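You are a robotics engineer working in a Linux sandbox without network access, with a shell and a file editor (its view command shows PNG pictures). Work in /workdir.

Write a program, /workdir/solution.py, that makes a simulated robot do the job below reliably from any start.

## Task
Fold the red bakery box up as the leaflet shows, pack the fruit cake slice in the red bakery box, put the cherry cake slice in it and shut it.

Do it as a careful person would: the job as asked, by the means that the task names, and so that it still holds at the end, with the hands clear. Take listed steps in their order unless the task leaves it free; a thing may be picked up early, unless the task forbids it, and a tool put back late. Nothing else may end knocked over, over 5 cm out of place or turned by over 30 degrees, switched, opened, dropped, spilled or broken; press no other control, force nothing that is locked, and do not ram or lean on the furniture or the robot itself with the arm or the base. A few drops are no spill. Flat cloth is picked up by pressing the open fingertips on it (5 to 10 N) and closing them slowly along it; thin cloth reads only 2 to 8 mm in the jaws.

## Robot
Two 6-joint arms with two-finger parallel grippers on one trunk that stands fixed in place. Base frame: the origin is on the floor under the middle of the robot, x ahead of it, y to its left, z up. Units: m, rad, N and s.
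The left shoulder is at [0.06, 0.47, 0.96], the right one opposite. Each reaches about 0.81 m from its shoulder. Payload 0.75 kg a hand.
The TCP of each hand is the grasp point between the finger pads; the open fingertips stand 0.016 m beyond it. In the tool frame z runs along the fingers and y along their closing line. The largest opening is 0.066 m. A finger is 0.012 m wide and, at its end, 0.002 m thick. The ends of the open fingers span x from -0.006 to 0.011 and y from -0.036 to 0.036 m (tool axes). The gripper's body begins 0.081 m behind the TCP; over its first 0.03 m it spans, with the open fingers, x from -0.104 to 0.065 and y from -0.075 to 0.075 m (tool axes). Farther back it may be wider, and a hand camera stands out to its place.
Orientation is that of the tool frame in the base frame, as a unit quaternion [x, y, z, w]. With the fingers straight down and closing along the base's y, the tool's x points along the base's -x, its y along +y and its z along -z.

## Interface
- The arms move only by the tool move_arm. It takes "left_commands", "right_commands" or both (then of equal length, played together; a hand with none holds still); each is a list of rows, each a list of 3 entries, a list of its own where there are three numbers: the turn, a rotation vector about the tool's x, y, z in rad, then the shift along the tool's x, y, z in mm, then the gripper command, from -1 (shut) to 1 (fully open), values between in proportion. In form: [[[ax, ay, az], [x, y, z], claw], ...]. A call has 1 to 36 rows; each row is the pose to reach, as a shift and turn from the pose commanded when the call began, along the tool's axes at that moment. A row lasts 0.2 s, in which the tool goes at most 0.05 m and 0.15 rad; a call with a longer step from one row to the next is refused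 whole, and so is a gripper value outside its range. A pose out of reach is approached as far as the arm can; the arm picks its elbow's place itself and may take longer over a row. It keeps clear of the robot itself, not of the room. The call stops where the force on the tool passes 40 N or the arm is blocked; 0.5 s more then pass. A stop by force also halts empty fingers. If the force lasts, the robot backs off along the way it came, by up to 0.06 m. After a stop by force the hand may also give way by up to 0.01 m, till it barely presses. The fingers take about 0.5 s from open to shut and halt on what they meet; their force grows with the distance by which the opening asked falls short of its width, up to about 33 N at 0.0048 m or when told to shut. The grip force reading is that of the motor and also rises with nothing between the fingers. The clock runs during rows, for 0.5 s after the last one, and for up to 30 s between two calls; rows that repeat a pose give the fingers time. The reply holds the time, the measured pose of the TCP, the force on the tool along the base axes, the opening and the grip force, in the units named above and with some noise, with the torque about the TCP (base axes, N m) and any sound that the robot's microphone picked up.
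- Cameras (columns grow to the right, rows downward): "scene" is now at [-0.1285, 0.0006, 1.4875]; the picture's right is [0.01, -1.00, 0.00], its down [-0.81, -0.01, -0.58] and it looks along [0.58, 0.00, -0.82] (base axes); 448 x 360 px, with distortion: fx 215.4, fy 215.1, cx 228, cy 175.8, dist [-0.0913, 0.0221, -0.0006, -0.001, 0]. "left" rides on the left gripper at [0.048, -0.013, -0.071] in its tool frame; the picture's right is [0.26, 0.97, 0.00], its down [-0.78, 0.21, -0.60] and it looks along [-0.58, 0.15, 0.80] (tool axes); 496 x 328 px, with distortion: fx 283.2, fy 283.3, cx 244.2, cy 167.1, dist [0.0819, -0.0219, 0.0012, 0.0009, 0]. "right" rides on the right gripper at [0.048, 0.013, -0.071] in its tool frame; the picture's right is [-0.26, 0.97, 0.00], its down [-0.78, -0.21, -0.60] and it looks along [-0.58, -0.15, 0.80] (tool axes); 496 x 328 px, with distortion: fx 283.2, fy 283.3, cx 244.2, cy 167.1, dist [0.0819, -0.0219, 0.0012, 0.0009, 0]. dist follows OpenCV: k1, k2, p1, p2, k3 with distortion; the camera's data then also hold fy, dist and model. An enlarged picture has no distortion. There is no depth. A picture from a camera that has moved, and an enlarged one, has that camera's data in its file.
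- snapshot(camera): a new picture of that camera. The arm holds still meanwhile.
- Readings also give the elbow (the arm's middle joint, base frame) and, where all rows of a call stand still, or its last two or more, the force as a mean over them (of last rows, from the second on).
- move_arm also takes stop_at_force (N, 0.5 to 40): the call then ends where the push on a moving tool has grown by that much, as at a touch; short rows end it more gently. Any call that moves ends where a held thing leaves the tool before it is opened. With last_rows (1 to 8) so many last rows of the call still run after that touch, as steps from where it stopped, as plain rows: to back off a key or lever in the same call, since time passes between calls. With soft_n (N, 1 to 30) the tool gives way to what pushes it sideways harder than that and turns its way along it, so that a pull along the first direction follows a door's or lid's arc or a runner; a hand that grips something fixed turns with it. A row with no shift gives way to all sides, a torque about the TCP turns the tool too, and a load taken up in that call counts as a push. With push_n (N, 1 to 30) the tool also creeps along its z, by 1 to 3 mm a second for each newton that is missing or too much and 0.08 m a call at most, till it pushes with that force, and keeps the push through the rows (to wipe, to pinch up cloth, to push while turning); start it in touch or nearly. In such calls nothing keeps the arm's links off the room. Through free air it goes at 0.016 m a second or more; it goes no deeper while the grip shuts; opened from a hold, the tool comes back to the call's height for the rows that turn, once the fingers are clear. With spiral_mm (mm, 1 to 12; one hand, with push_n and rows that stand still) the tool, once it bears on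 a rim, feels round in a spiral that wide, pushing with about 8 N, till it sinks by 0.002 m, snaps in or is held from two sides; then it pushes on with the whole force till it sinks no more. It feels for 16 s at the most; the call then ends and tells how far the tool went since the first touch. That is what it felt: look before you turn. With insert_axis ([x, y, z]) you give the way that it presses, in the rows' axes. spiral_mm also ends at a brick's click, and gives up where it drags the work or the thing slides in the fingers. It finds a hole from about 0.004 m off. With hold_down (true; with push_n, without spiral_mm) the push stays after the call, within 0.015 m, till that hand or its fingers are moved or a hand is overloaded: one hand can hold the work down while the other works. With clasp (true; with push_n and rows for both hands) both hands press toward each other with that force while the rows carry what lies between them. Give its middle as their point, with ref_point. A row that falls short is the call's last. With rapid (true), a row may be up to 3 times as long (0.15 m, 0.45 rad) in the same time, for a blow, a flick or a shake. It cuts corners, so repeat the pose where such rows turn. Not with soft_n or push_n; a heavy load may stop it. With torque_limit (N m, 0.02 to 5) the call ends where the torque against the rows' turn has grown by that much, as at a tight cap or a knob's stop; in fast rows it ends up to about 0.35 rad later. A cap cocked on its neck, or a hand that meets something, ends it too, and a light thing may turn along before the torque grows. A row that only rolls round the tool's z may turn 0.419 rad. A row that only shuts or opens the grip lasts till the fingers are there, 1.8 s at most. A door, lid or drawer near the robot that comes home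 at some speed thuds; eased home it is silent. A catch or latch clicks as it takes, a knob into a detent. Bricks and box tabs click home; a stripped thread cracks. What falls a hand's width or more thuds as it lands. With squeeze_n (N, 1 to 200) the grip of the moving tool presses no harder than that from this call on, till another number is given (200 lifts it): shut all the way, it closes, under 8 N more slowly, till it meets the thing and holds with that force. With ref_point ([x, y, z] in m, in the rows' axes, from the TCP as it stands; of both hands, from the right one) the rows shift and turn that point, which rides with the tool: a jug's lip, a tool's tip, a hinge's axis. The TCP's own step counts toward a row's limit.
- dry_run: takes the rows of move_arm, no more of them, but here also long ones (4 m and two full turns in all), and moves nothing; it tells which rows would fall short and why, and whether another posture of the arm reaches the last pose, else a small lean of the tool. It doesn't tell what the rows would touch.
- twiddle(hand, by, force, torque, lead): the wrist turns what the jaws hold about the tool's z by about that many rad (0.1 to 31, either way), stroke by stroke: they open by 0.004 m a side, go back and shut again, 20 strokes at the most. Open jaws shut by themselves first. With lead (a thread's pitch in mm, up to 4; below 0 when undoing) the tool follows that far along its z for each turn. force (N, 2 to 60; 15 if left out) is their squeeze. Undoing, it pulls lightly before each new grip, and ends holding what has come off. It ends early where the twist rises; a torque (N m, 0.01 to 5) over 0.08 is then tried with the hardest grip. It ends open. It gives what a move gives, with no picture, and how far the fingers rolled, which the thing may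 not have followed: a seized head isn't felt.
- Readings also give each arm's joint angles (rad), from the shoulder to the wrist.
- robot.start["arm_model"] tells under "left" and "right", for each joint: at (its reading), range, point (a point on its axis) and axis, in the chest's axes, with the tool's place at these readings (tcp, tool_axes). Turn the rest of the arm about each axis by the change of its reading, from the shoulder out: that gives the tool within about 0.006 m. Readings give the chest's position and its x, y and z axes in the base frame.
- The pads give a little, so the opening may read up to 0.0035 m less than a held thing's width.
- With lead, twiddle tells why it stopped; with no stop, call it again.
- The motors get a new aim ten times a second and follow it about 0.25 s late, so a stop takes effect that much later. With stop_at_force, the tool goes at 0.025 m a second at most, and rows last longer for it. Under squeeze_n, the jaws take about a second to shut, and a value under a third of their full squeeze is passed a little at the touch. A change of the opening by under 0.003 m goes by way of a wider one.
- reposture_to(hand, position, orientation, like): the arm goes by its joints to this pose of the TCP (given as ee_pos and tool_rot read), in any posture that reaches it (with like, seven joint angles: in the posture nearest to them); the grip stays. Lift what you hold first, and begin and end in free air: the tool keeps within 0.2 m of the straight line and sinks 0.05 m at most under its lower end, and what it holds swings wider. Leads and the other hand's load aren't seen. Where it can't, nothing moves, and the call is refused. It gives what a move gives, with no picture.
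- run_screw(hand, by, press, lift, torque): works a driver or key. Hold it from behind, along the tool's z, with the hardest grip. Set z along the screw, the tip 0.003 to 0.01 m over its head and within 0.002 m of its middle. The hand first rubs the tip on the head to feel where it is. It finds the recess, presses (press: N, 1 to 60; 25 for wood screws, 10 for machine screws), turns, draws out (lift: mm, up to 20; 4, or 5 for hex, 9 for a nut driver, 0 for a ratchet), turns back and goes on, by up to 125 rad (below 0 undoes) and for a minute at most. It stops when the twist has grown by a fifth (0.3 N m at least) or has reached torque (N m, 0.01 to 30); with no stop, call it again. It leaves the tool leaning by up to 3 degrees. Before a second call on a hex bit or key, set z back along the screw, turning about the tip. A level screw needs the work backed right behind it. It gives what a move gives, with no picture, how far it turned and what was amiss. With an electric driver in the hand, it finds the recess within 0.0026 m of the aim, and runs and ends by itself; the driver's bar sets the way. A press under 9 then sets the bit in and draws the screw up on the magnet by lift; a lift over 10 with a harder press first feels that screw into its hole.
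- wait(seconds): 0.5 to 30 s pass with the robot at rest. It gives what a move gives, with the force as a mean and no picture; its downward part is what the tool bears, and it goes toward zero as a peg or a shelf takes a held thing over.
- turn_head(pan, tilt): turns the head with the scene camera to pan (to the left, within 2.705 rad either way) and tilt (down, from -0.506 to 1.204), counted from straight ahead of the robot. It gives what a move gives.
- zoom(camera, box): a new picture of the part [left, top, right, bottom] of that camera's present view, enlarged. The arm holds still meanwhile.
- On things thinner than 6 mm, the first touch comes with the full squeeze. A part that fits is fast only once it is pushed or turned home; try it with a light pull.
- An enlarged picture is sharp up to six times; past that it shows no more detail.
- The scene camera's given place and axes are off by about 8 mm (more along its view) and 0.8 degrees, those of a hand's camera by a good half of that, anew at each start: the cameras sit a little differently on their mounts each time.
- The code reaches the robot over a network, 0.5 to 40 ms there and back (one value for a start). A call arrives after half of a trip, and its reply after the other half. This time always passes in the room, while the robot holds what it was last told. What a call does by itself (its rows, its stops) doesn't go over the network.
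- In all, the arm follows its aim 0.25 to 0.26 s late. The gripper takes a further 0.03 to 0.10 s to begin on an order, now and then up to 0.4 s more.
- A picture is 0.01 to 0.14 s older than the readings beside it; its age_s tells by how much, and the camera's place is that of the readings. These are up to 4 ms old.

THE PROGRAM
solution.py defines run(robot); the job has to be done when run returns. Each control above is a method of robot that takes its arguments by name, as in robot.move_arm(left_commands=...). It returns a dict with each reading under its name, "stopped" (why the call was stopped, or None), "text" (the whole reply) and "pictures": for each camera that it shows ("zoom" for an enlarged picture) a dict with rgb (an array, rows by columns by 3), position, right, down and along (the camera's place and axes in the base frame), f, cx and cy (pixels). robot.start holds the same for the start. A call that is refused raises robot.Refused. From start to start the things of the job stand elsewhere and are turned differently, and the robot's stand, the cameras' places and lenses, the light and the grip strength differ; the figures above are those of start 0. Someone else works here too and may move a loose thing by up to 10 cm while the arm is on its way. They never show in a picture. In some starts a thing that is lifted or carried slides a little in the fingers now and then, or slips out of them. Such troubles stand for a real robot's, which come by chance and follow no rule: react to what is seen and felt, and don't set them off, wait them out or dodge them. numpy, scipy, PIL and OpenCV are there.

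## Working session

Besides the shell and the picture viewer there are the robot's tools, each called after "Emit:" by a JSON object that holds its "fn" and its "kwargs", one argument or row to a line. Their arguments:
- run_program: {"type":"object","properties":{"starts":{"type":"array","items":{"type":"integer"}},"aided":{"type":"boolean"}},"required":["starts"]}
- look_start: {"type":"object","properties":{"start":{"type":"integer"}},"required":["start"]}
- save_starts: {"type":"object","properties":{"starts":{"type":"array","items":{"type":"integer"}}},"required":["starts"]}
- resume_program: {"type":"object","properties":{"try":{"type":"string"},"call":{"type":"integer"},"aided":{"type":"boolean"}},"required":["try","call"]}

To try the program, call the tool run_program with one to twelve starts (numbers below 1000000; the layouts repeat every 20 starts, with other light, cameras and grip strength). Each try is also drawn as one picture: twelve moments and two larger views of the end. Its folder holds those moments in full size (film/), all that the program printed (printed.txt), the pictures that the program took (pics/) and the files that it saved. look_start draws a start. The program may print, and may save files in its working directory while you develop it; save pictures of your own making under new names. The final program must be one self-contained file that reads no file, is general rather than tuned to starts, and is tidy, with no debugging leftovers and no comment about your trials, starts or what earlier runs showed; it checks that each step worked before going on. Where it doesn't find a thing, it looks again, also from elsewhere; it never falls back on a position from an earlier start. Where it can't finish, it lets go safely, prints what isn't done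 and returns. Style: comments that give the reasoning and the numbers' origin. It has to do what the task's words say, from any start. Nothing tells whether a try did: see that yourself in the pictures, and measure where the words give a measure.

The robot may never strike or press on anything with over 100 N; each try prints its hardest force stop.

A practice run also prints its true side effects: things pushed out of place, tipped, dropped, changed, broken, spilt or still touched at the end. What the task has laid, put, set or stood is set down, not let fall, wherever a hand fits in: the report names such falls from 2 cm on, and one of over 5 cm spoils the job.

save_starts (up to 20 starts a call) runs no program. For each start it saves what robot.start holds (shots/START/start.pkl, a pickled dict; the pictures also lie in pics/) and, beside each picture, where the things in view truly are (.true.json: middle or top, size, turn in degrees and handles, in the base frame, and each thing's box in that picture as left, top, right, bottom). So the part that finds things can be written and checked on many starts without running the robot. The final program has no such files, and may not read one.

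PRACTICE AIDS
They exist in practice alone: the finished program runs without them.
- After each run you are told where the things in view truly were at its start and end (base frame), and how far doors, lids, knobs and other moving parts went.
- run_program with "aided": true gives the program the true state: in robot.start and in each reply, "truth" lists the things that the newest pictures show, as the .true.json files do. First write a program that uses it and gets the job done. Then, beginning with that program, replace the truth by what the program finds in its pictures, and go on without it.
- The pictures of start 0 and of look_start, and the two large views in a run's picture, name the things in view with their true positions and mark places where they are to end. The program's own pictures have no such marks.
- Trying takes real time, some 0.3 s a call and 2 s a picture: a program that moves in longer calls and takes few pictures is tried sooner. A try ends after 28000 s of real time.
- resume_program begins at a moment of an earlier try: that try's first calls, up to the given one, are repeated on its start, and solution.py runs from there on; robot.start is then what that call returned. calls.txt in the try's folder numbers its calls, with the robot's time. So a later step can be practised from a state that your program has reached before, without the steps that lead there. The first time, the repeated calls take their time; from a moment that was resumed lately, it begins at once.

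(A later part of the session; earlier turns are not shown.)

View /workdir/runs/112_start122/film.png

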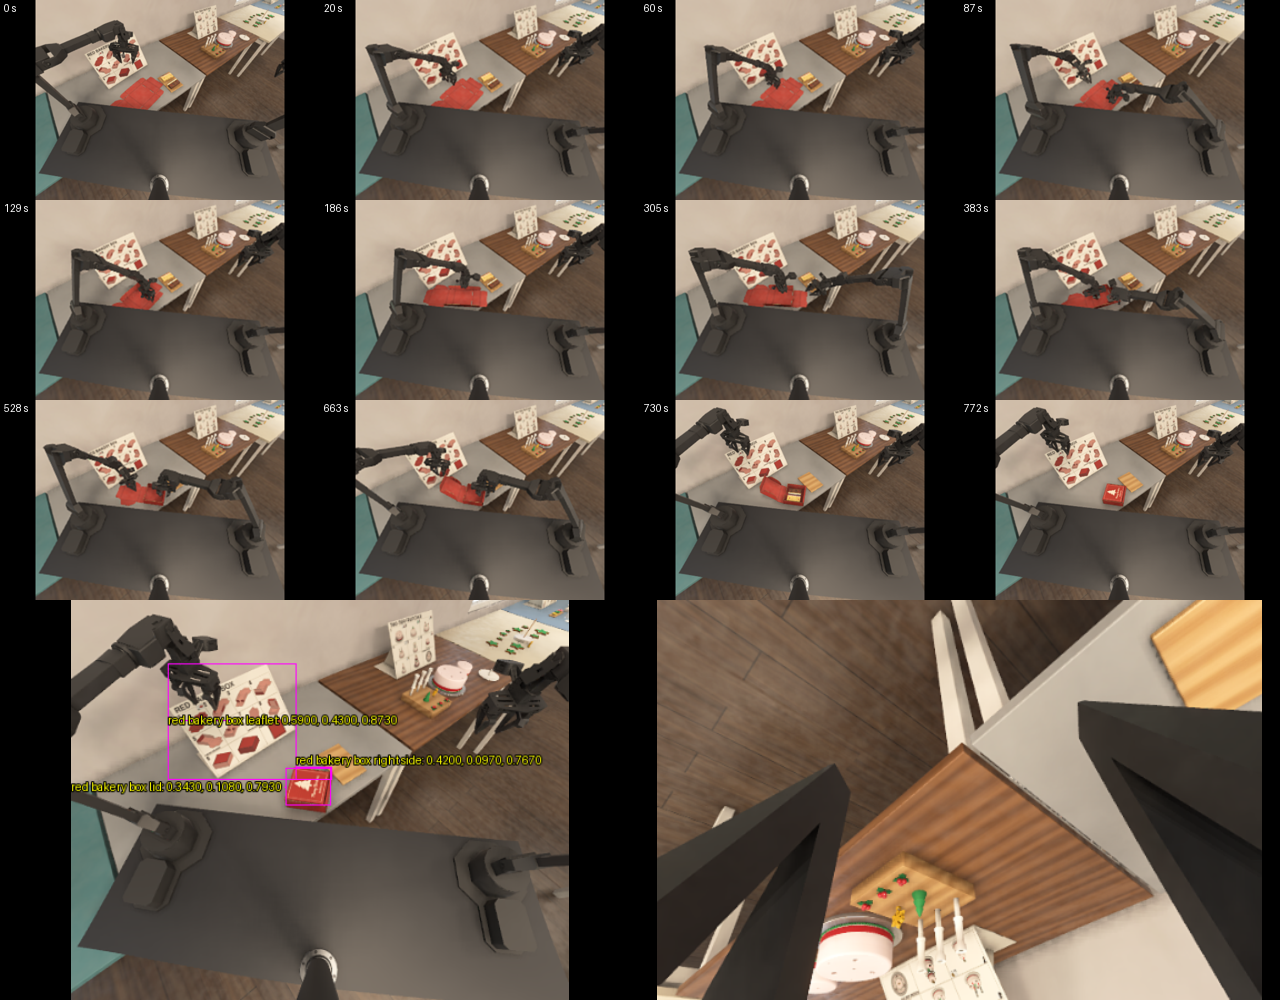

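```bash
cd /workdir; wc -l src/*.py; grep -n "def " src/h_job.py src/g_paths.py src/f_rig.py | head -120
```

```text
   252 src/a_arms.py
   166 src/b_card.py
   344 src/c_vision.py
   147 src/d_world.py
   210 src/e_planner.py
   216 src/f_rig.py
   435 src/g_paths.py
   782 src/h_job.py
  2552 total
src/h_job.py:12:    def __init__(self, robot):
src/h_job.py:22:    def begin(self):
src/h_job.py:60:    def park(self):
src/h_job.py:63:    def see_room(self, picture):
src/h_job.py:76:    def find_box(self, span=24, sure=False, or_else=()):
src/h_job.py:88:        def rated(state):
src/h_job.py:106:    def check_box(self):
src/h_job.py:110:    def clear_view(self, panels, states):
src/h_job.py:123:    def measure(self, creases, expected, loose=False):
src/h_job.py:147:    def in_box(self, pose):
src/h_job.py:150:    def find_slice(self, kind, near):
src/h_job.py:178:    def ground(self, pose):
src/h_job.py:185:    def bear(self, option, press):
src/h_job.py:197:    def feel(self, hand, way, z):
src/h_job.py:206:    def let_go(self):
src/h_job.py:213:    def move_box(self, option):
src/h_job.py:236:    def places(self, good_place, rim):
src/h_job.py:249:    def arrange(self, choose, states, good_place, good=3.):
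src/h_job.py:253:        def rate(pose):
src/h_job.py:288:    def prepare(self, paths, good_place, press=15., spots=FLOOR_SPOTS, walls=None, good=3., upto=None):
src/h_job.py:299:        def choose():
src/h_job.py:330:    def prepare_alone(self, make_paths, good_place, good=3.):
src/h_job.py:332:        def choose():
src/h_job.py:344:    def pry(self, name):
src/h_job.py:380:    def wedge(self, name, paths, good_place):
src/h_job.py:390:    def raise_side(self, name):
src/h_job.py:399:    def fold_ear(self, name):
src/h_job.py:412:    def raise_front(self):
src/h_job.py:431:    def roll_front(self):
src/h_job.py:456:    def lock_front(self):
src/h_job.py:480:    def raise_back(self):
src/h_job.py:493:    def lean_lid(self):
src/h_job.py:502:    def fold_wing(self, name):
src/h_job.py:525:    def fold_flap(self):
src/h_job.py:540:    def packed(self, kind):
src/h_job.py:548:    def see_slices(self):
src/h_job.py:559:    def aim_at_slice(self, option, kind, count):
src/h_job.py:570:    def draw_nearer(self, kind):
src/h_job.py:591:    def pack(self, kind):
src/h_job.py:605:    def carry(self, kind, option):
src/h_job.py:630:    def shut(self):
src/h_job.py:644:            def choose():
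src/h_job.py:658:    def close_lid(self, swing, steady, tuck, backstop):
src/h_job.py:690:    def steps(self):
src/h_job.py:692:        def over(**least):
src/h_job.py:695:        def noted(name):
src/h_job.py:698:        def shut():
src/h_job.py:720:    def clear_hands(self):
src/h_job.py:738:    def recover(self):
src/h_job.py:754:    def work(self, name, finished, action, tries):
src/h_job.py:771:def run(robot):
src/g_paths.py:6:def upright_tool(flip, lean=0., slant=0.):
src/g_paths.py:11:def touching(angles, name, x, y, R):
src/g_paths.py:19:def pushing(angles, name, xy, R, off=0., away=0., touch=()):
src/g_paths.py:25:def standing_walls(angles):
src/g_paths.py:29:def wall_grips(angles, walls):
src/g_paths.py:46:def hold_paths(spots, states, walls=()):
src/g_paths.py:56:def move_paths(angles, goal):
src/g_paths.py:60:    def along(way, t):
src/g_paths.py:67:def survey_paths(angles, spot):
src/g_paths.py:80:def edge_height(angles, name):
src/g_paths.py:84:def edge_tool(d, lean, slant, flip):
src/g_paths.py:90:def pry_paths(angles, name):
src/g_paths.py:98:        def way(lean, slack, up=0., push=0.):
src/g_paths.py:109:def wedges(angles, name, leans=(40, 32, 24)):
src/g_paths.py:118:        def way(state, depth=12, width=50, push=0., back=0., up=0.):
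src/g_paths.py:132:def side_paths(angles, name):
src/g_paths.py:141:def lift_paths(angles):
src/g_paths.py:150:def front_paths(angles):
src/g_paths.py:157:        def press(share, last=0., beyond=7., width=14., push=8., ahead_push=0.):
src/g_paths.py:180:def ear_paths(angles, name):
src/g_paths.py:195:def roll_paths(angles):
src/g_paths.py:200:        def way(front, roll, lean, width=None, back=0., up=0., push=0., gap=0.):
src/g_paths.py:215:def seat_paths(angles):
src/g_paths.py:224:def tip_paths(angles):
src/g_paths.py:236:def lean_paths(angles):
src/g_paths.py:241:        def way(state, *clear):
src/g_paths.py:249:def pinch_paths(name, xy, states, slants, width):
src/g_paths.py:254:        def way(state, claw, away=0.):
src/g_paths.py:263:def twist_paths(angles, wing):
src/g_paths.py:273:def clamp_paths(angles, wing):
src/g_paths.py:277:        def way(state, tilt=0., width=None, off=0., away=0., push=0.):
src/g_paths.py:288:        def at(angle):
src/g_paths.py:298:def flap_paths(angles):
src/g_paths.py:314:def grasps(angles, kind, pose, z):
src/g_paths.py:324:def pack_paths(angles, kind, pose, z):
src/g_paths.py:339:def drag_paths(angles, kind, pose, z, away, distance):
src/g_paths.py:344:        def way(share, up=0., push=0.):
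src/g_paths.py:355:def at_least(angles, **least):
src/g_paths.py:359:def swing_states(angles):
src/g_paths.py:365:def swing_paths(states):
src/g_paths.py:374:def steady_paths(states):
src/g_paths.py:388:def press_paths(angles):
src/g_paths.py:397:def tuck_paths(angles):
src/g_paths.py:404:        def on_flap(state, push=0., up=0.):
src/g_paths.py:409:        def on_lid(state, lean, width, z, push):
src/g_paths.py:421:def backstop_paths(states):
src/g_paths.py:427:        def way(state, off=0., up=0., push=0.):
src/f_rig.py:3:def blend(first, second, t):
src/f_rig.py:8:def spans(first, second, shift, turn):
src/f_rig.py:15:    def __init__(self, robot):
src/f_rig.py:28:    def read_joints(self, hand):
src/f_rig.py:35:    def take(self, reply):
src/f_rig.py:43:    def tips(self, hand):
src/f_rig.py:46:    def width(self, hand):
src/f_rig.py:49:    def borne(self, hand):
src/f_rig.py:53:    def wait(self, seconds):
src/f_rig.py:56:    def move(self, **arguments):
src/f_rig.py:66:    def restate(self, hand):
src/f_rig.py:78:    def stand_still(self):
src/f_rig.py:83:    def give(self, hand, q, force):
src/f_rig.py:87:    def commanded(self, hand, q, force, firm):
src/f_rig.py:97:    def send(self, poses, **limits):
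src/f_rig.py:125:    def play(self, paths, firm=False):
src/f_rig.py:131:    def follow(self, ways, shift=20., turn=.13, firm=False):
src/f_rig.py:146:    def do(self, option, first, last, **pace):
src/f_rig.py:149:    def grip(self, hand, claw, **limits):
src/f_rig.py:152:    def travel(self, goals):
src/f_rig.py:179:    def ready(self, *options, parked=()):
src/f_rig.py:186:    def touched(self, hand, z, width=0.):
```

```bash
cd /workdir; cat src/f_rig.py
```

```text
# ----------------------------------------------------------------------------------------------- moving, looking

def blend(first, second, t):
    """A pose between two poses."""
    return first[0] + (second[0] - first[0]) * t, rotation(rotvec(second[1] @ first[1].T) * t) @ first[1]


def spans(first, second, shift, turn):
    return max(norm(second[0] - first[0]) / shift, norm(rotvec(second[1] @ first[1].T)) / turn)


class Rig:
    """Moves the fingertips to true poses in the box frame, making up for the arms' errors, sag and friction."""

    def __init__(self, robot):
        self.robot, self.reply, self.world = robot, robot.start, World()
        self.planner = Planner(self.world)
        self.scene = {k: v for k, v in robot.start['pictures']['scene'].items() if k != 'rgb'}
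        self.q = {h: self.read_joints(h) for h in HANDS}
        self.aim = dict(self.q)  # the joint readings last aimed at
        self.laden = False  # whether a slice is in the jaws
        self.command = {h: forward(h, q - sag_and_friction(h, q)[0]) for h, q in self.q.items()}
        self.heading = {h: np.zeros(6) for h in HANDS}  # the way each joint last turned, from -1 to 1
        self.goal = {}  # the pose in the box frame last aimed at, while it holds
        self.claw, self.force = dict.fromkeys(HANDS, 1.), dict.fromkeys(HANDS, ZERO)
        self.clicks = 0

    def read_joints(self, hand):
        """The joint readings, sharpened by the tool's pose, which is given to more digits."""
        q = np.delete(self.reply[hand + '_joint angles'], 2) * SIGNS[hand]
        (p, R), (p0, R0), J = read_pose(self.reply, hand), forward(hand, q), jacobian(hand, q)
        weighted = J.T * np.repeat([.0002, .002], 3) ** -2.
        return q + np.linalg.solve(weighted @ J + np.eye(6) / .001 ** 2, weighted @ np.r_[p - p0, rotvec(R @ R0.T)])

    def take(self, reply):
        self.reply = reply
        self.clicks += sum(line.count('click') for line in reply['text'].split('\n') if line.startswith('heard'))
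        for hand in HANDS:
            q = self.read_joints(hand)
            self.world.arm_moved(hand, norm(q - self.q[hand]))
            self.q[hand] = q

    def tips(self, hand):
        return self.world.tips(hand, self.q[hand])

    def width(self, hand):
        return self.reply[hand + '_grip_width'] * 1000

    def borne(self, hand):
        """The force with which the tool presses down."""
        return self.reply[hand + '_ft_force'][2]

    def wait(self, seconds):
        self.take(self.robot.wait(seconds=seconds))

    def move(self, **arguments):
        self.take(self.robot.move_arm(**arguments))
        if self.reply['stopped'] or 'out of reach' in self.reply['text']:
            reason = self.reply['stopped'] or 'a pose was out of reach'
            for hand in HANDS:
                self.restate(hand)
            if 'left the tool' in reason:
                raise Slipped(reason)
            raise Stuck(reason)

    def restate(self, hand):
        """Rows count from the commanded pose, which a stop changes: this makes it a known one again."""
        q = self.q[hand]
        p, R = forward(hand, q - sag_and_friction(hand, q)[0])
        try:
            self.take(self.robot.reposture_to(hand=hand, position=p.tolist(),
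                                              orientation=Rotation.from_matrix(R).as_quat().tolist(),
                                              like=np.insert(q * SIGNS[hand], 2, 0).tolist()))
        except self.robot.Refused:
            p, R = read_pose(self.reply, hand)
        self.command[hand] = p, R

    def stand_still(self):
        """Forgets the aims that a stop has cut short."""
        self.aim, self.goal = dict(self.q), {}
        self.heading, self.force = {h: np.zeros(6) for h in HANDS}, dict.fromkeys(HANDS, ZERO)

    def give(self, hand, q, force):
        """How far the joints give while the tool presses with this force."""
        return jacobian(hand, q)[:3].T @ self.world.box()[0] @ force / STIFFNESS

    def commanded(self, hand, q, force, firm):
        """The pose to command so that the joints come to read q while the tool presses with this force."""
        q = q + self.give(hand, q, force)
        self.heading[hand] = np.clip(self.heading[hand] + (q - self.aim[hand]) / .002, -1, 1)
        if firm:  # whichever way the shoulder creeps, its friction is not to take anything off the press
            self.heading[hand][1] = 1
        self.aim[hand], self.force[hand] = q, force
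        sag, friction = sag_and_friction(hand, q)
        return forward(hand, q - sag + friction * self.heading[hand])

    def send(self, poses, **limits):
        """Sends lists of commanded (place, turn, claw), of equal length for both hands, within a row's limits."""
        rows, last = {h: [] for h in poses}, dict(self.command)
        for step in zip(*poses.values()):
            to = dict(zip(poses, step))
            count = int(max(spans(last[h], to[h], .048, .145) for h in poses)) + 1
            for h in poses:
                rows[h] += [(*blend(last[h], to[h], (k + 1) / count), to[h][2]) for k in range(count)]
            last = to
        for i in range(0, max(map(len, rows.values())), 36):
            arguments = {}
            for h in rows:
                (p0, R0), part = self.command[h], rows[h][i:i + 36]
                arguments[h + '_commands'] = [[rotvec(R0.T @ R).tolist(), (R0.T @ (p - p0) * 1000).tolist(),
                                               float(np.clip(claw, -1, 1))] for p, R, claw in part]
                self.command[h], self.claw[h] = part[-1][:2], part[-1][2]
            meant = {h: (*self.command[h], self.claw[h]) for h in HANDS}
            try:
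                self.move(**arguments, **limits)
            except Stuck as trouble:
                if self.laden or not isinstance(trouble, Slipped):
                    self.stand_still()
                    raise
                # Card that is being folded comes and goes between the pads, so the motion carries on.
                row = re.search(r'row (\d+)', str(trouble))
                rest = {h: path[i + int(row[1]) if row else i:] or path[-1:] for h, path in rows.items()}
                return self.send({h: rest.get(h, [meant[h]] * max(map(len, rest.values()))) for h in HANDS}, **limits)

    def play(self, paths, firm=False):
        """Plays lists of (joints, claw, force) for one hand or both."""
        count = max(map(len, paths.values()))
        self.send({h: [(*self.commanded(h, q, force, firm), claw) for q, claw, force in
                       path + path[-1:] * (count - len(path))] for h, path in paths.items()})

    def follow(self, ways, shift=20., turn=.13, firm=False):
        """Straight lines through each hand's waypoints; two hands pass theirs together."""
        at = {h: Way(*(self.goal.get(h) or self.tips(h)), self.claw[h], None, force=self.force[h]) for h in ways}
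        q, paths = dict(self.q), {h: [] for h in ways}
        for step in zip(*ways.values()):
            to = dict(zip(ways, step))
            count = int(max(max(spans(at[h], to[h], shift, turn), norm(to[h].force - at[h].force) / 8) for h in ways))
            for h, t in product(ways, np.linspace(0, 1, count + 2)[1:]):
                a, b = at[h], to[h]
                q[h] = self.world.joints(h, *blend(a, b, t), q[h])
                paths[h].append((q[h], a.claw + (b.claw - a.claw) * t, a.force + (b.force - a.force) * t))
            at = to
        self.goal.update({h: at[h][:2] for h in ways})
        self.play(paths, firm)

    def do(self, option, first, last, **pace):
        self.follow({option.hand: option.ways[first:last]}, **pace)

    def grip(self, hand, claw, **limits):
        self.send({hand: [(*self.command[hand], claw)]}, **limits)

    def travel(self, goals):
        """Through free air to each hand's (joints, claw): at once if the arms keep apart, else one by one."""
        planner, orders = self.planner, [list(goals.items()), list(goals.items())[::-1]]
        if len(goals) == 2:  # where each hand is in the other's way, one is parked first
            orders += [[(hand, (PARKED[hand], goal[1])), first, (hand, goal)] for first, (hand, goal) in orders]
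        for order in orders:
            at, legs = {h: (self.aim[h], self.claw[h]) for h in HANDS}, []
            for h, (q, claw) in order:
                line = planner.route(h, at[h][0], q, (at[h][1], claw), planner.spheres(OTHER[h], *at[OTHER[h]]))
                if line is None:
                    break
                legs.append({h: [(x, claw, ZERO) for x in line]})
                at[h] = q, claw
            else:
                break
        else:
            raise Stuck('no free way for the arms')
        if len(legs) == 2:
            both = {**legs[0], **legs[1]}
            if all(apart(*[planner.spheres(h, *path[min(i, len(path) - 1)][:2]) for h, path in both.items()]) > 20
                   for i in range(max(map(len, both.values())))):
                legs = [both]
        for leg in legs:
            for h in leg:
                self.goal.pop(h, None)
            self.play(leg)

    def ready(self, *options, parked=()):
        """Brings hands to the first waypoints of their options, and parks others."""
        goals = {o.hand: (self.world.joints(o.hand, *o.ways[0][:2], o.joints[0]), o.ways[0].claw) for o in options}
        goals.update({h: (PARKED[h], 1.) for h in parked if np.abs(self.aim[h] - PARKED[h]).max() > .02})
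        if goals:
            self.travel(goals)

    def touched(self, hand, z, width=0.):
        """Tells the filter that the lower fingertip rests on something z over the table."""
        corners = SHUT_FINGERS[:8] + np.outer(np.repeat([1, -1], 4), [0, width / 2, 0])
        self.world.felt(hand, self.q[hand], TIP + corners[np.argmin(corners @ self.tips(hand)[1][2])], z)

    def snapshot(self, name):
        return self.robot.snapshot(camera=name)['pictures'][name]

    def zoom(self, xy, half):
        """An enlarged picture of the scene, `half` pixels to either side of a place on the table."""
        size = np.array([half, .8 * half])
        middle = project(self.world.camera('scene', self.scene), np.r_[xy / 1000, TABLE + .02])
        middle = np.clip(middle, size, [447, 359] - size)
        box = np.r_[middle - size, middle + size].astype(int).tolist()
        return self.robot.zoom(camera='scene', box=box)['pictures']['zoom']

    def picture(self, name, half=70):
        """A picture of the box, and the joints it was taken at."""
        if name == 'scene':
            return name, self.zoom(placed(np.array([0, 50, 0]), self.world.pose)[:2], half), None
        return name, self.snapshot(name), self.q[name]

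    def look(self, *names):
        for name in names:
            self.world.fit(*self.picture(name))

    def calibrate(self, hand, picture):
        p, R = read_pose(self.reply, hand)
        self.world.mount[hand] = fit_mount(seen_from(picture, R, p), self.width(hand))
```

```bash
cd /workdir; sed -n 1,215p src/g_paths.py
```

```text
# --------------------------------------------------------------------------------------------- the hands' paths

# Each function yields (cost, waypoints) for the ways in which one hand could do a thing. Creased card springs back
# to about 0.6 of its bend beyond the first 12 degrees, so a panel that is to stand upright is bent to about 140.

def upright_tool(flip, lean=0., slant=0.):
    """Fingers down and closing along y, leaning towards +y and slanting about their closing line."""
    return rx(rad(lean)) @ tool_frame(-UP, [0, flip, 0]) @ ry(rad(slant * flip))


def touching(angles, name, x, y, R):
    """The place of the tips at which the shut fingers just touch a panel's outer face."""
    Q, t = frames(angles)[name]
    points = SHUT_FINGERS @ (Q.T @ R).T + [x, y, 0]
    depths = points[outside(RIMS[name], points) < 0, 2]
    return Q @ [x, y, -CARD / 2 - (depths.max() if len(depths) else 0)] + t


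def pushing(angles, name, xy, R, off=0., away=0., touch=()):
    """Shut fingers on a panel's outer face, or `off` it and `away` along the tool."""
    return Way(touching(angles, name, *xy, R) - inward(angles, name) * off - R[:, 2] * away, R, -1, angles,
               (name,) + touch)


def standing_walls(angles):
    return tuple(name for name in SIDES if angles[name] > 70) + (('front',) if angles['inner'] > 80 else ())


def wall_grips(angles, walls):
    """Three waypoints: over a standing wall, astride it, and shut on it at half its height."""
    for name, along, slant, flip in product(walls, (0, -12, 12, -25, 25, -50, 50), range(-50, 51, 10), (1, -1)):
        if name == 'front':
            R, p, touch = upright_tool(flip, 0, slant), np.array([along, -70.6, 29]), FRONT_WALL
            above = p + UP * 55
        else:
            R, touch = tool_frame(-UP, [flip, 0, 0]) @ ry(rad(slant)), (name,)
            p = np.array([PANELS[name].hinge[0], along, 27])
            above = p - R[:, 2] * 65
        yield .1 + abs(slant) / 40 + abs(along) / 150, [
            Way(at, R, claw, angles, touch) for at, claw in ((above, claw_for(36)), (p, claw_for(36)), (p, -1))]


FLOOR_SPOTS = [(.2 * (abs(x) + abs(y)) / 36, (x, y)) for x, y in product((0, -36, 36), repeat=2)]


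def hold_paths(spots, states, walls=()):
    """The box slides at a touch, so one hand holds it: by pressing on its floor, or by a wall."""
    for R, (cost, xy) in product(orientations(), spots):
        p = np.array([*xy, CARD - (SHUT_FINGERS @ R[2]).min()])
        yield cost + tilt_of(R) / 40, ([Way(p - R[:, 2] * away, R, -1, states[0], ('table',)) for away in (70, 12)]
                                       + [Way(p, R, -1, angles, ('table',)) for angles in states])
    for cost, ways in wall_grips(states[0], walls):
        yield cost, ways + [ways[2]._replace(angles=angles) for angles in states[1:]]


def move_paths(angles, goal):
    """The box is led by a standing wall. While it is flat a fingertip slides it, without turning it."""
    walls = standing_walls(angles)

    def along(way, t):
        return way._replace(p=placed(way.p, goal * t), R=rz(goal[2] * t) @ way.R, carried=goal * t)

    for cost, ways in wall_grips(angles, walls) if walls else hold_paths([(0, (0, 30)), (.2, (0, 0))], [angles]):
        yield cost, ways + [along(ways[2], t) for t in (.33, .67, 1)] + [along(way, 1) for way in ways[1::-1]]


def survey_paths(angles, spot):
    """Poses from which a hand's camera looks at a spot of the flat box."""
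    for R, distance in product(orientations((0, 15, 30, 45)), (230, 320)):
        ray = R @ unit([-.46, 0, .89])  # the part of the camera's view that the fingers leave free
        if ray[2] < -.55:
            p = np.array([*spot, 0]) - ray * distance - R @ [45, 0, -87]
            yield tilt_of(R) / 30 + 4 * max(0, ray[2] + .75) + (distance - 230) / 90, [Way(p, R, 1, angles)] * 2


# The free edge by which a flat panel is lifted, and the direction from there to its crease.
FREE_EDGE = {'sideR': ((127.8, 0), (-1, 0, 0)), 'sideL': ((-127.8, 0), (1, 0, 0)), 'inner': ((0, -181.2), (0, 1, 0))}


def edge_height(angles, name):
    return on_panel(angles, name, *FREE_EDGE[name][0], -CARD / 2)[2]


def edge_tool(d, lean, slant, flip):
    """Jaws that close along d and point `lean` towards it, and the direction from the rear finger to the other."""
    ahead = d * np.cos(rad(lean)) + UP * np.sin(rad(lean))
    return tool_frame(d * np.sin(rad(lean)) - UP * np.cos(rad(lean)), ahead * flip) @ ry(rad(slant)), ahead


def pry_paths(angles, name):
    """No finger gets under flat card. So one fingertip pins the card just beyond the crease, the other's rubber pad
    is squeezed against the cut edge, and the hand leans over the pin: friction carries the edge up."""
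    xy, d = map(np.array, FREE_EDGE[name])
    touch, span = ('table',) + family(name), 58
    for along, slant, flip, most in product((0, -14, 14), (0, -8, 8), (1, -1), (24, 20)):
        pin = np.r_[xy + d[:2] * span + np.abs(d[1::-1]) * along, CARD]

        def way(lean, slack, up=0., push=0.):
            (R, ahead), width = edge_tool(d, lean, slant, flip), span + slack
            up += 5 * abs(R[2, 0]) + max(0, ahead[2] * width - CARD)
            return Way(pin - ahead * width / 2 + UP * up, R, claw_for(width if slack else 40), angles, touch,
                       (d * .2 * (not slack) - UP) * push)

        yield abs(slant) / 10 + abs(along) / 50 + (24 - most) / 8, (
            [way(6, 7, 60), way(6, 7, 10), way(6, 7, 0, 3), way(6, 7, 0, 16), way(-1, 7, 0, 18)]
            + [way(-lean, 0, 0, 15) for lean in (1, most / 2, most)] + [way(-most, 2, 7), way(8 - most, 2, 55)])


def wedges(angles, name, leans=(40, 32, 24)):
    """The rear finger of the open jaws goes under a raised edge like a wedge.

    Yields a cost, the waypoints that get it there, a function that makes further ones, and the hand's stance."""
    xy, d = map(np.array, FREE_EDGE[name])
    touch = ('table',) + family('front' if name == 'inner' else name)
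    for along, lean, slant, flip in product((0, -25, 25, -50, 50), leans, range(-20, 21, 10), (1, -1)):
        R, ahead = edge_tool(d, lean, slant, flip)

        def way(state, depth=12, width=50, push=0., back=0., up=0.):
            Q, lowest = frames(state)[name][0], 1.3 + 5 * abs(R[2, 0])
            edge = on_panel(state, name, *(xy + np.abs(d[1::-1]) * along), -CARD / 2)
            under = min(Q @ d, np.cross(np.cross(UP, d), ahead), key=lambda down: down @ Q[:, 2])
            p, force = edge + depth * under, Q[:, 2] * push
            if p[2] < lowest:  # on the table the wedge jams if driven on, so it is only brought to bear on the edge
                p = edge + under * max(0, edge[2] - lowest) / -under[2] + d * 2.5
                p[2], force = lowest, (d * 5 * (not back) - UP * 3) * (not up)
            return Way(p - d * back + UP * up + ahead * width / 2, R, claw_for(width), state, touch, force)

        yield ((leans[0] - lean) / 30 + abs(slant) / 20 + abs(along) / 100,
               [way(angles, back=16, up=up) for up in (60, 12, 0)] + [way(angles)], way, (along, lean, slant, flip))


def side_paths(angles, name):
    """A side is swept over as far as its ears allow, which is 140 degrees."""
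    for cost, ways, way, _ in wedges(angles, name):
        rest = bent(angles, **{name: 84})
        yield cost, ways + [way(bent(angles, **{name: max(a, angles[name])}), 12, width, push) for a, width, push in (
            (25, 50, 3), (45, 50, 4), (70, 46, 4), (100, 38, 4), (120, 30, 4), (137, 30, 5), (120, 30, 2), (100, 36, 0)
        )] + [way(rest, 14, 40, 0, *clear) for clear in ((0, 0), (10, 0), (25, 45))]


def lift_paths(angles):
    """The front is twice as long as a side, so a fingertip pushed against its cut edge lifts it by friction alone."""
    for cost, ways, way, _ in wedges(angles, 'inner', (50, 42, 34)):
        # The push is a force, since the arm is four times as stiff one way as another. It eases as the card curls.
        lifting = [way(bent(angles, front=front), depth)._replace(force=np.array([0, push, 1.5]))
                   for front, depth, push in ((5, 4, 6), (11, 5, 6), (17, 7, 4), (25, 8, 3), (35, 9, 2))]
        yield cost, ways + lifting + [way(lifting[-1].angles, back=25, up=up) for up in (0, 30)]


def front_paths(angles):
    """The front wall gets its top crease and is stood up.

    Its tabs only reach the floor if the outer of the two creases along its top has been bent past square, and once
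    the wall stands the ears are in the way of that. So the jaws first slide over the half raised wall, and press it
    back on to the table by a fingertip next to that crease, with the inner layer upright between them."""
    for cost, ways, way, (along, lean, slant, flip) in wedges(angles, 'inner'):
        def press(share, last=0., beyond=7., width=14., push=8., ahead_push=0.):
            front, (R, ahead) = (88 - lean) * share, edge_tool(np.array([0, 1, 0]), lean * share - last, slant, flip)
            state = bent(angles, front=front, top=(90 + last) * (1 - share) if width < 20 else 48)
            p = on_panel(state, 'front', along, -125.2 + beyond, CARD / 2 + 5 * abs(R[2, 0]))
            return Way(p - ahead * width / 2, R, claw_for(width) if width > CARD else -1, state, ways[0].touch,
                       np.array([0, ahead_push, -push * (1 - share)]))

        creased, creasings = angles, [(0, [])]
        if angle_of(angles, 'roll') < 35:
            creased, raised = bent(angles, front=8, top=50, inner=3), bent(angles, front=88 - lean)
            first = ([way(bent(angles, front=max(a, angles['front'])), push=1.5) for a in (16, 34)]
                     + [way(raised, depth, width, 1.5) for depth, width in ((12, 50), (20, 16), (62, 14))]
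                     + [press(share) for share in (.75, .5, .25, 0)] + [press(0, 0, 1.5, CARD)])
            last = [press(0, 0, 5, 50, 0), way(creased, 30, back=12)]
            creasings = [(extra, first + [press(0, most, 1.5, CARD, 8, 7)] + last) for extra, most in ((0, 13), (1, 6))]
        # The push goes in close to the new crease, or that gives instead of the wall.
        raising = [way(bent(creased, front=max(a, creased['front']), top=top, inner=3), 41, 58, push)
                   for a, top, push in ((20, 55, 2), (42, 59, 3), (65, 61, 3), (87, 62, 3), (68, 56, 1))]
        leaving = [way(bent(creased, front=47), 41, 58, 0, *clear) for clear in ((0, 0), (14, 0), (28, 55))]
        for extra, creasing in creasings:
            yield cost + extra, ways + creasing + raising + leaving


def ear_paths(angles, name):
    """A fingertip pushes an upright ear round, far past square, and comes back with it. A back ear goes farther:
    if it rests more than 10 degrees short of square, its corner digs into the rising back wall."""
    xy, rest = np.sign(PANELS[name].outline[1]) * [108, 109], bent(angles, **{name: 70})
    for extra, most in ((0, 155), (.6, 147), (1.5, 138)) if name in BACK_EARS else ((0, 138),):
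        states = between_states(angles, bent(angles, **{name: most}), 7)
        for R in orientations((0, 12, 22, 30, 37, 44)):
            first, last = [inward(state, name) @ R[:, 2] for state in (states[0], states[-1])]
            if first > -.8 and last > -.45:
                yield extra + 2 * max(0, .2 - last) + tilt_of(R) / 40, (
                    [pushing(angles, name, xy, R, 18, 60), pushing(angles, name, xy, R, 16)]
                    + [pushing(state, name, xy, R) for state in states]
                    + [pushing(rest, name, xy, R, 8), pushing(rest, name, xy, R, 12, 55)])


def roll_paths(angles):
    """One finger rolls the inner layer over and down. The other one backs the front wall from outside, but only
    at the end: a pad that bears on the wall sticks there, and keeps the hand from sinking."""
    roll, front = angle_of(angles, 'roll'), angles['front']
    for x, slant, flip in product((-35, 35), range(-30, 31, 10), (1, -1)):
        def way(front, roll, lean, width=None, back=0., up=0., push=0., gap=0.):
            state, R = bent(angles, front=front, roll=roll), upright_tool(flip, lean, slant)
            ahead, leading = R[:, 1] * flip, on_panel(state, 'inner', x, -167, -CARD / 2) + [0, -back, up]
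            width = (leading[1] + 75.5 + gap) / ahead[1] if width is None else width
            return Way(leading - ahead * width / 2, R, claw_for(width), state, ('table',) + FRONT_WALL, -UP * push)

        leaving = [way(90, 180, 0, 30, -10), way(90, 180, 0, 30, -10, 50)]
        rolling = leaving[::-1] if front >= 80 else [  # a wall that stands already is only taken hold of
            way(front, roll, 20, 64, 22, 58), way(front, roll, 20, 64, *((18, 0) if front + roll < 120 else (0, 18))),
            way(75, roll + 12, 20, 64, 1), way(90, max(75, roll + 18), 20, 64, push=2),
            way(90, max(100, roll + 20), 20, 60, push=5), way(90, 125, 20, push=7, gap=7),
            way(90, 145, 20, push=7, gap=4), way(90, 160, 19, push=6, gap=1)]
        yield 1.2 + abs(slant) / 30, rolling + [way(90, 180, -6, push=6)] + leaving


def seat_paths(angles):
```

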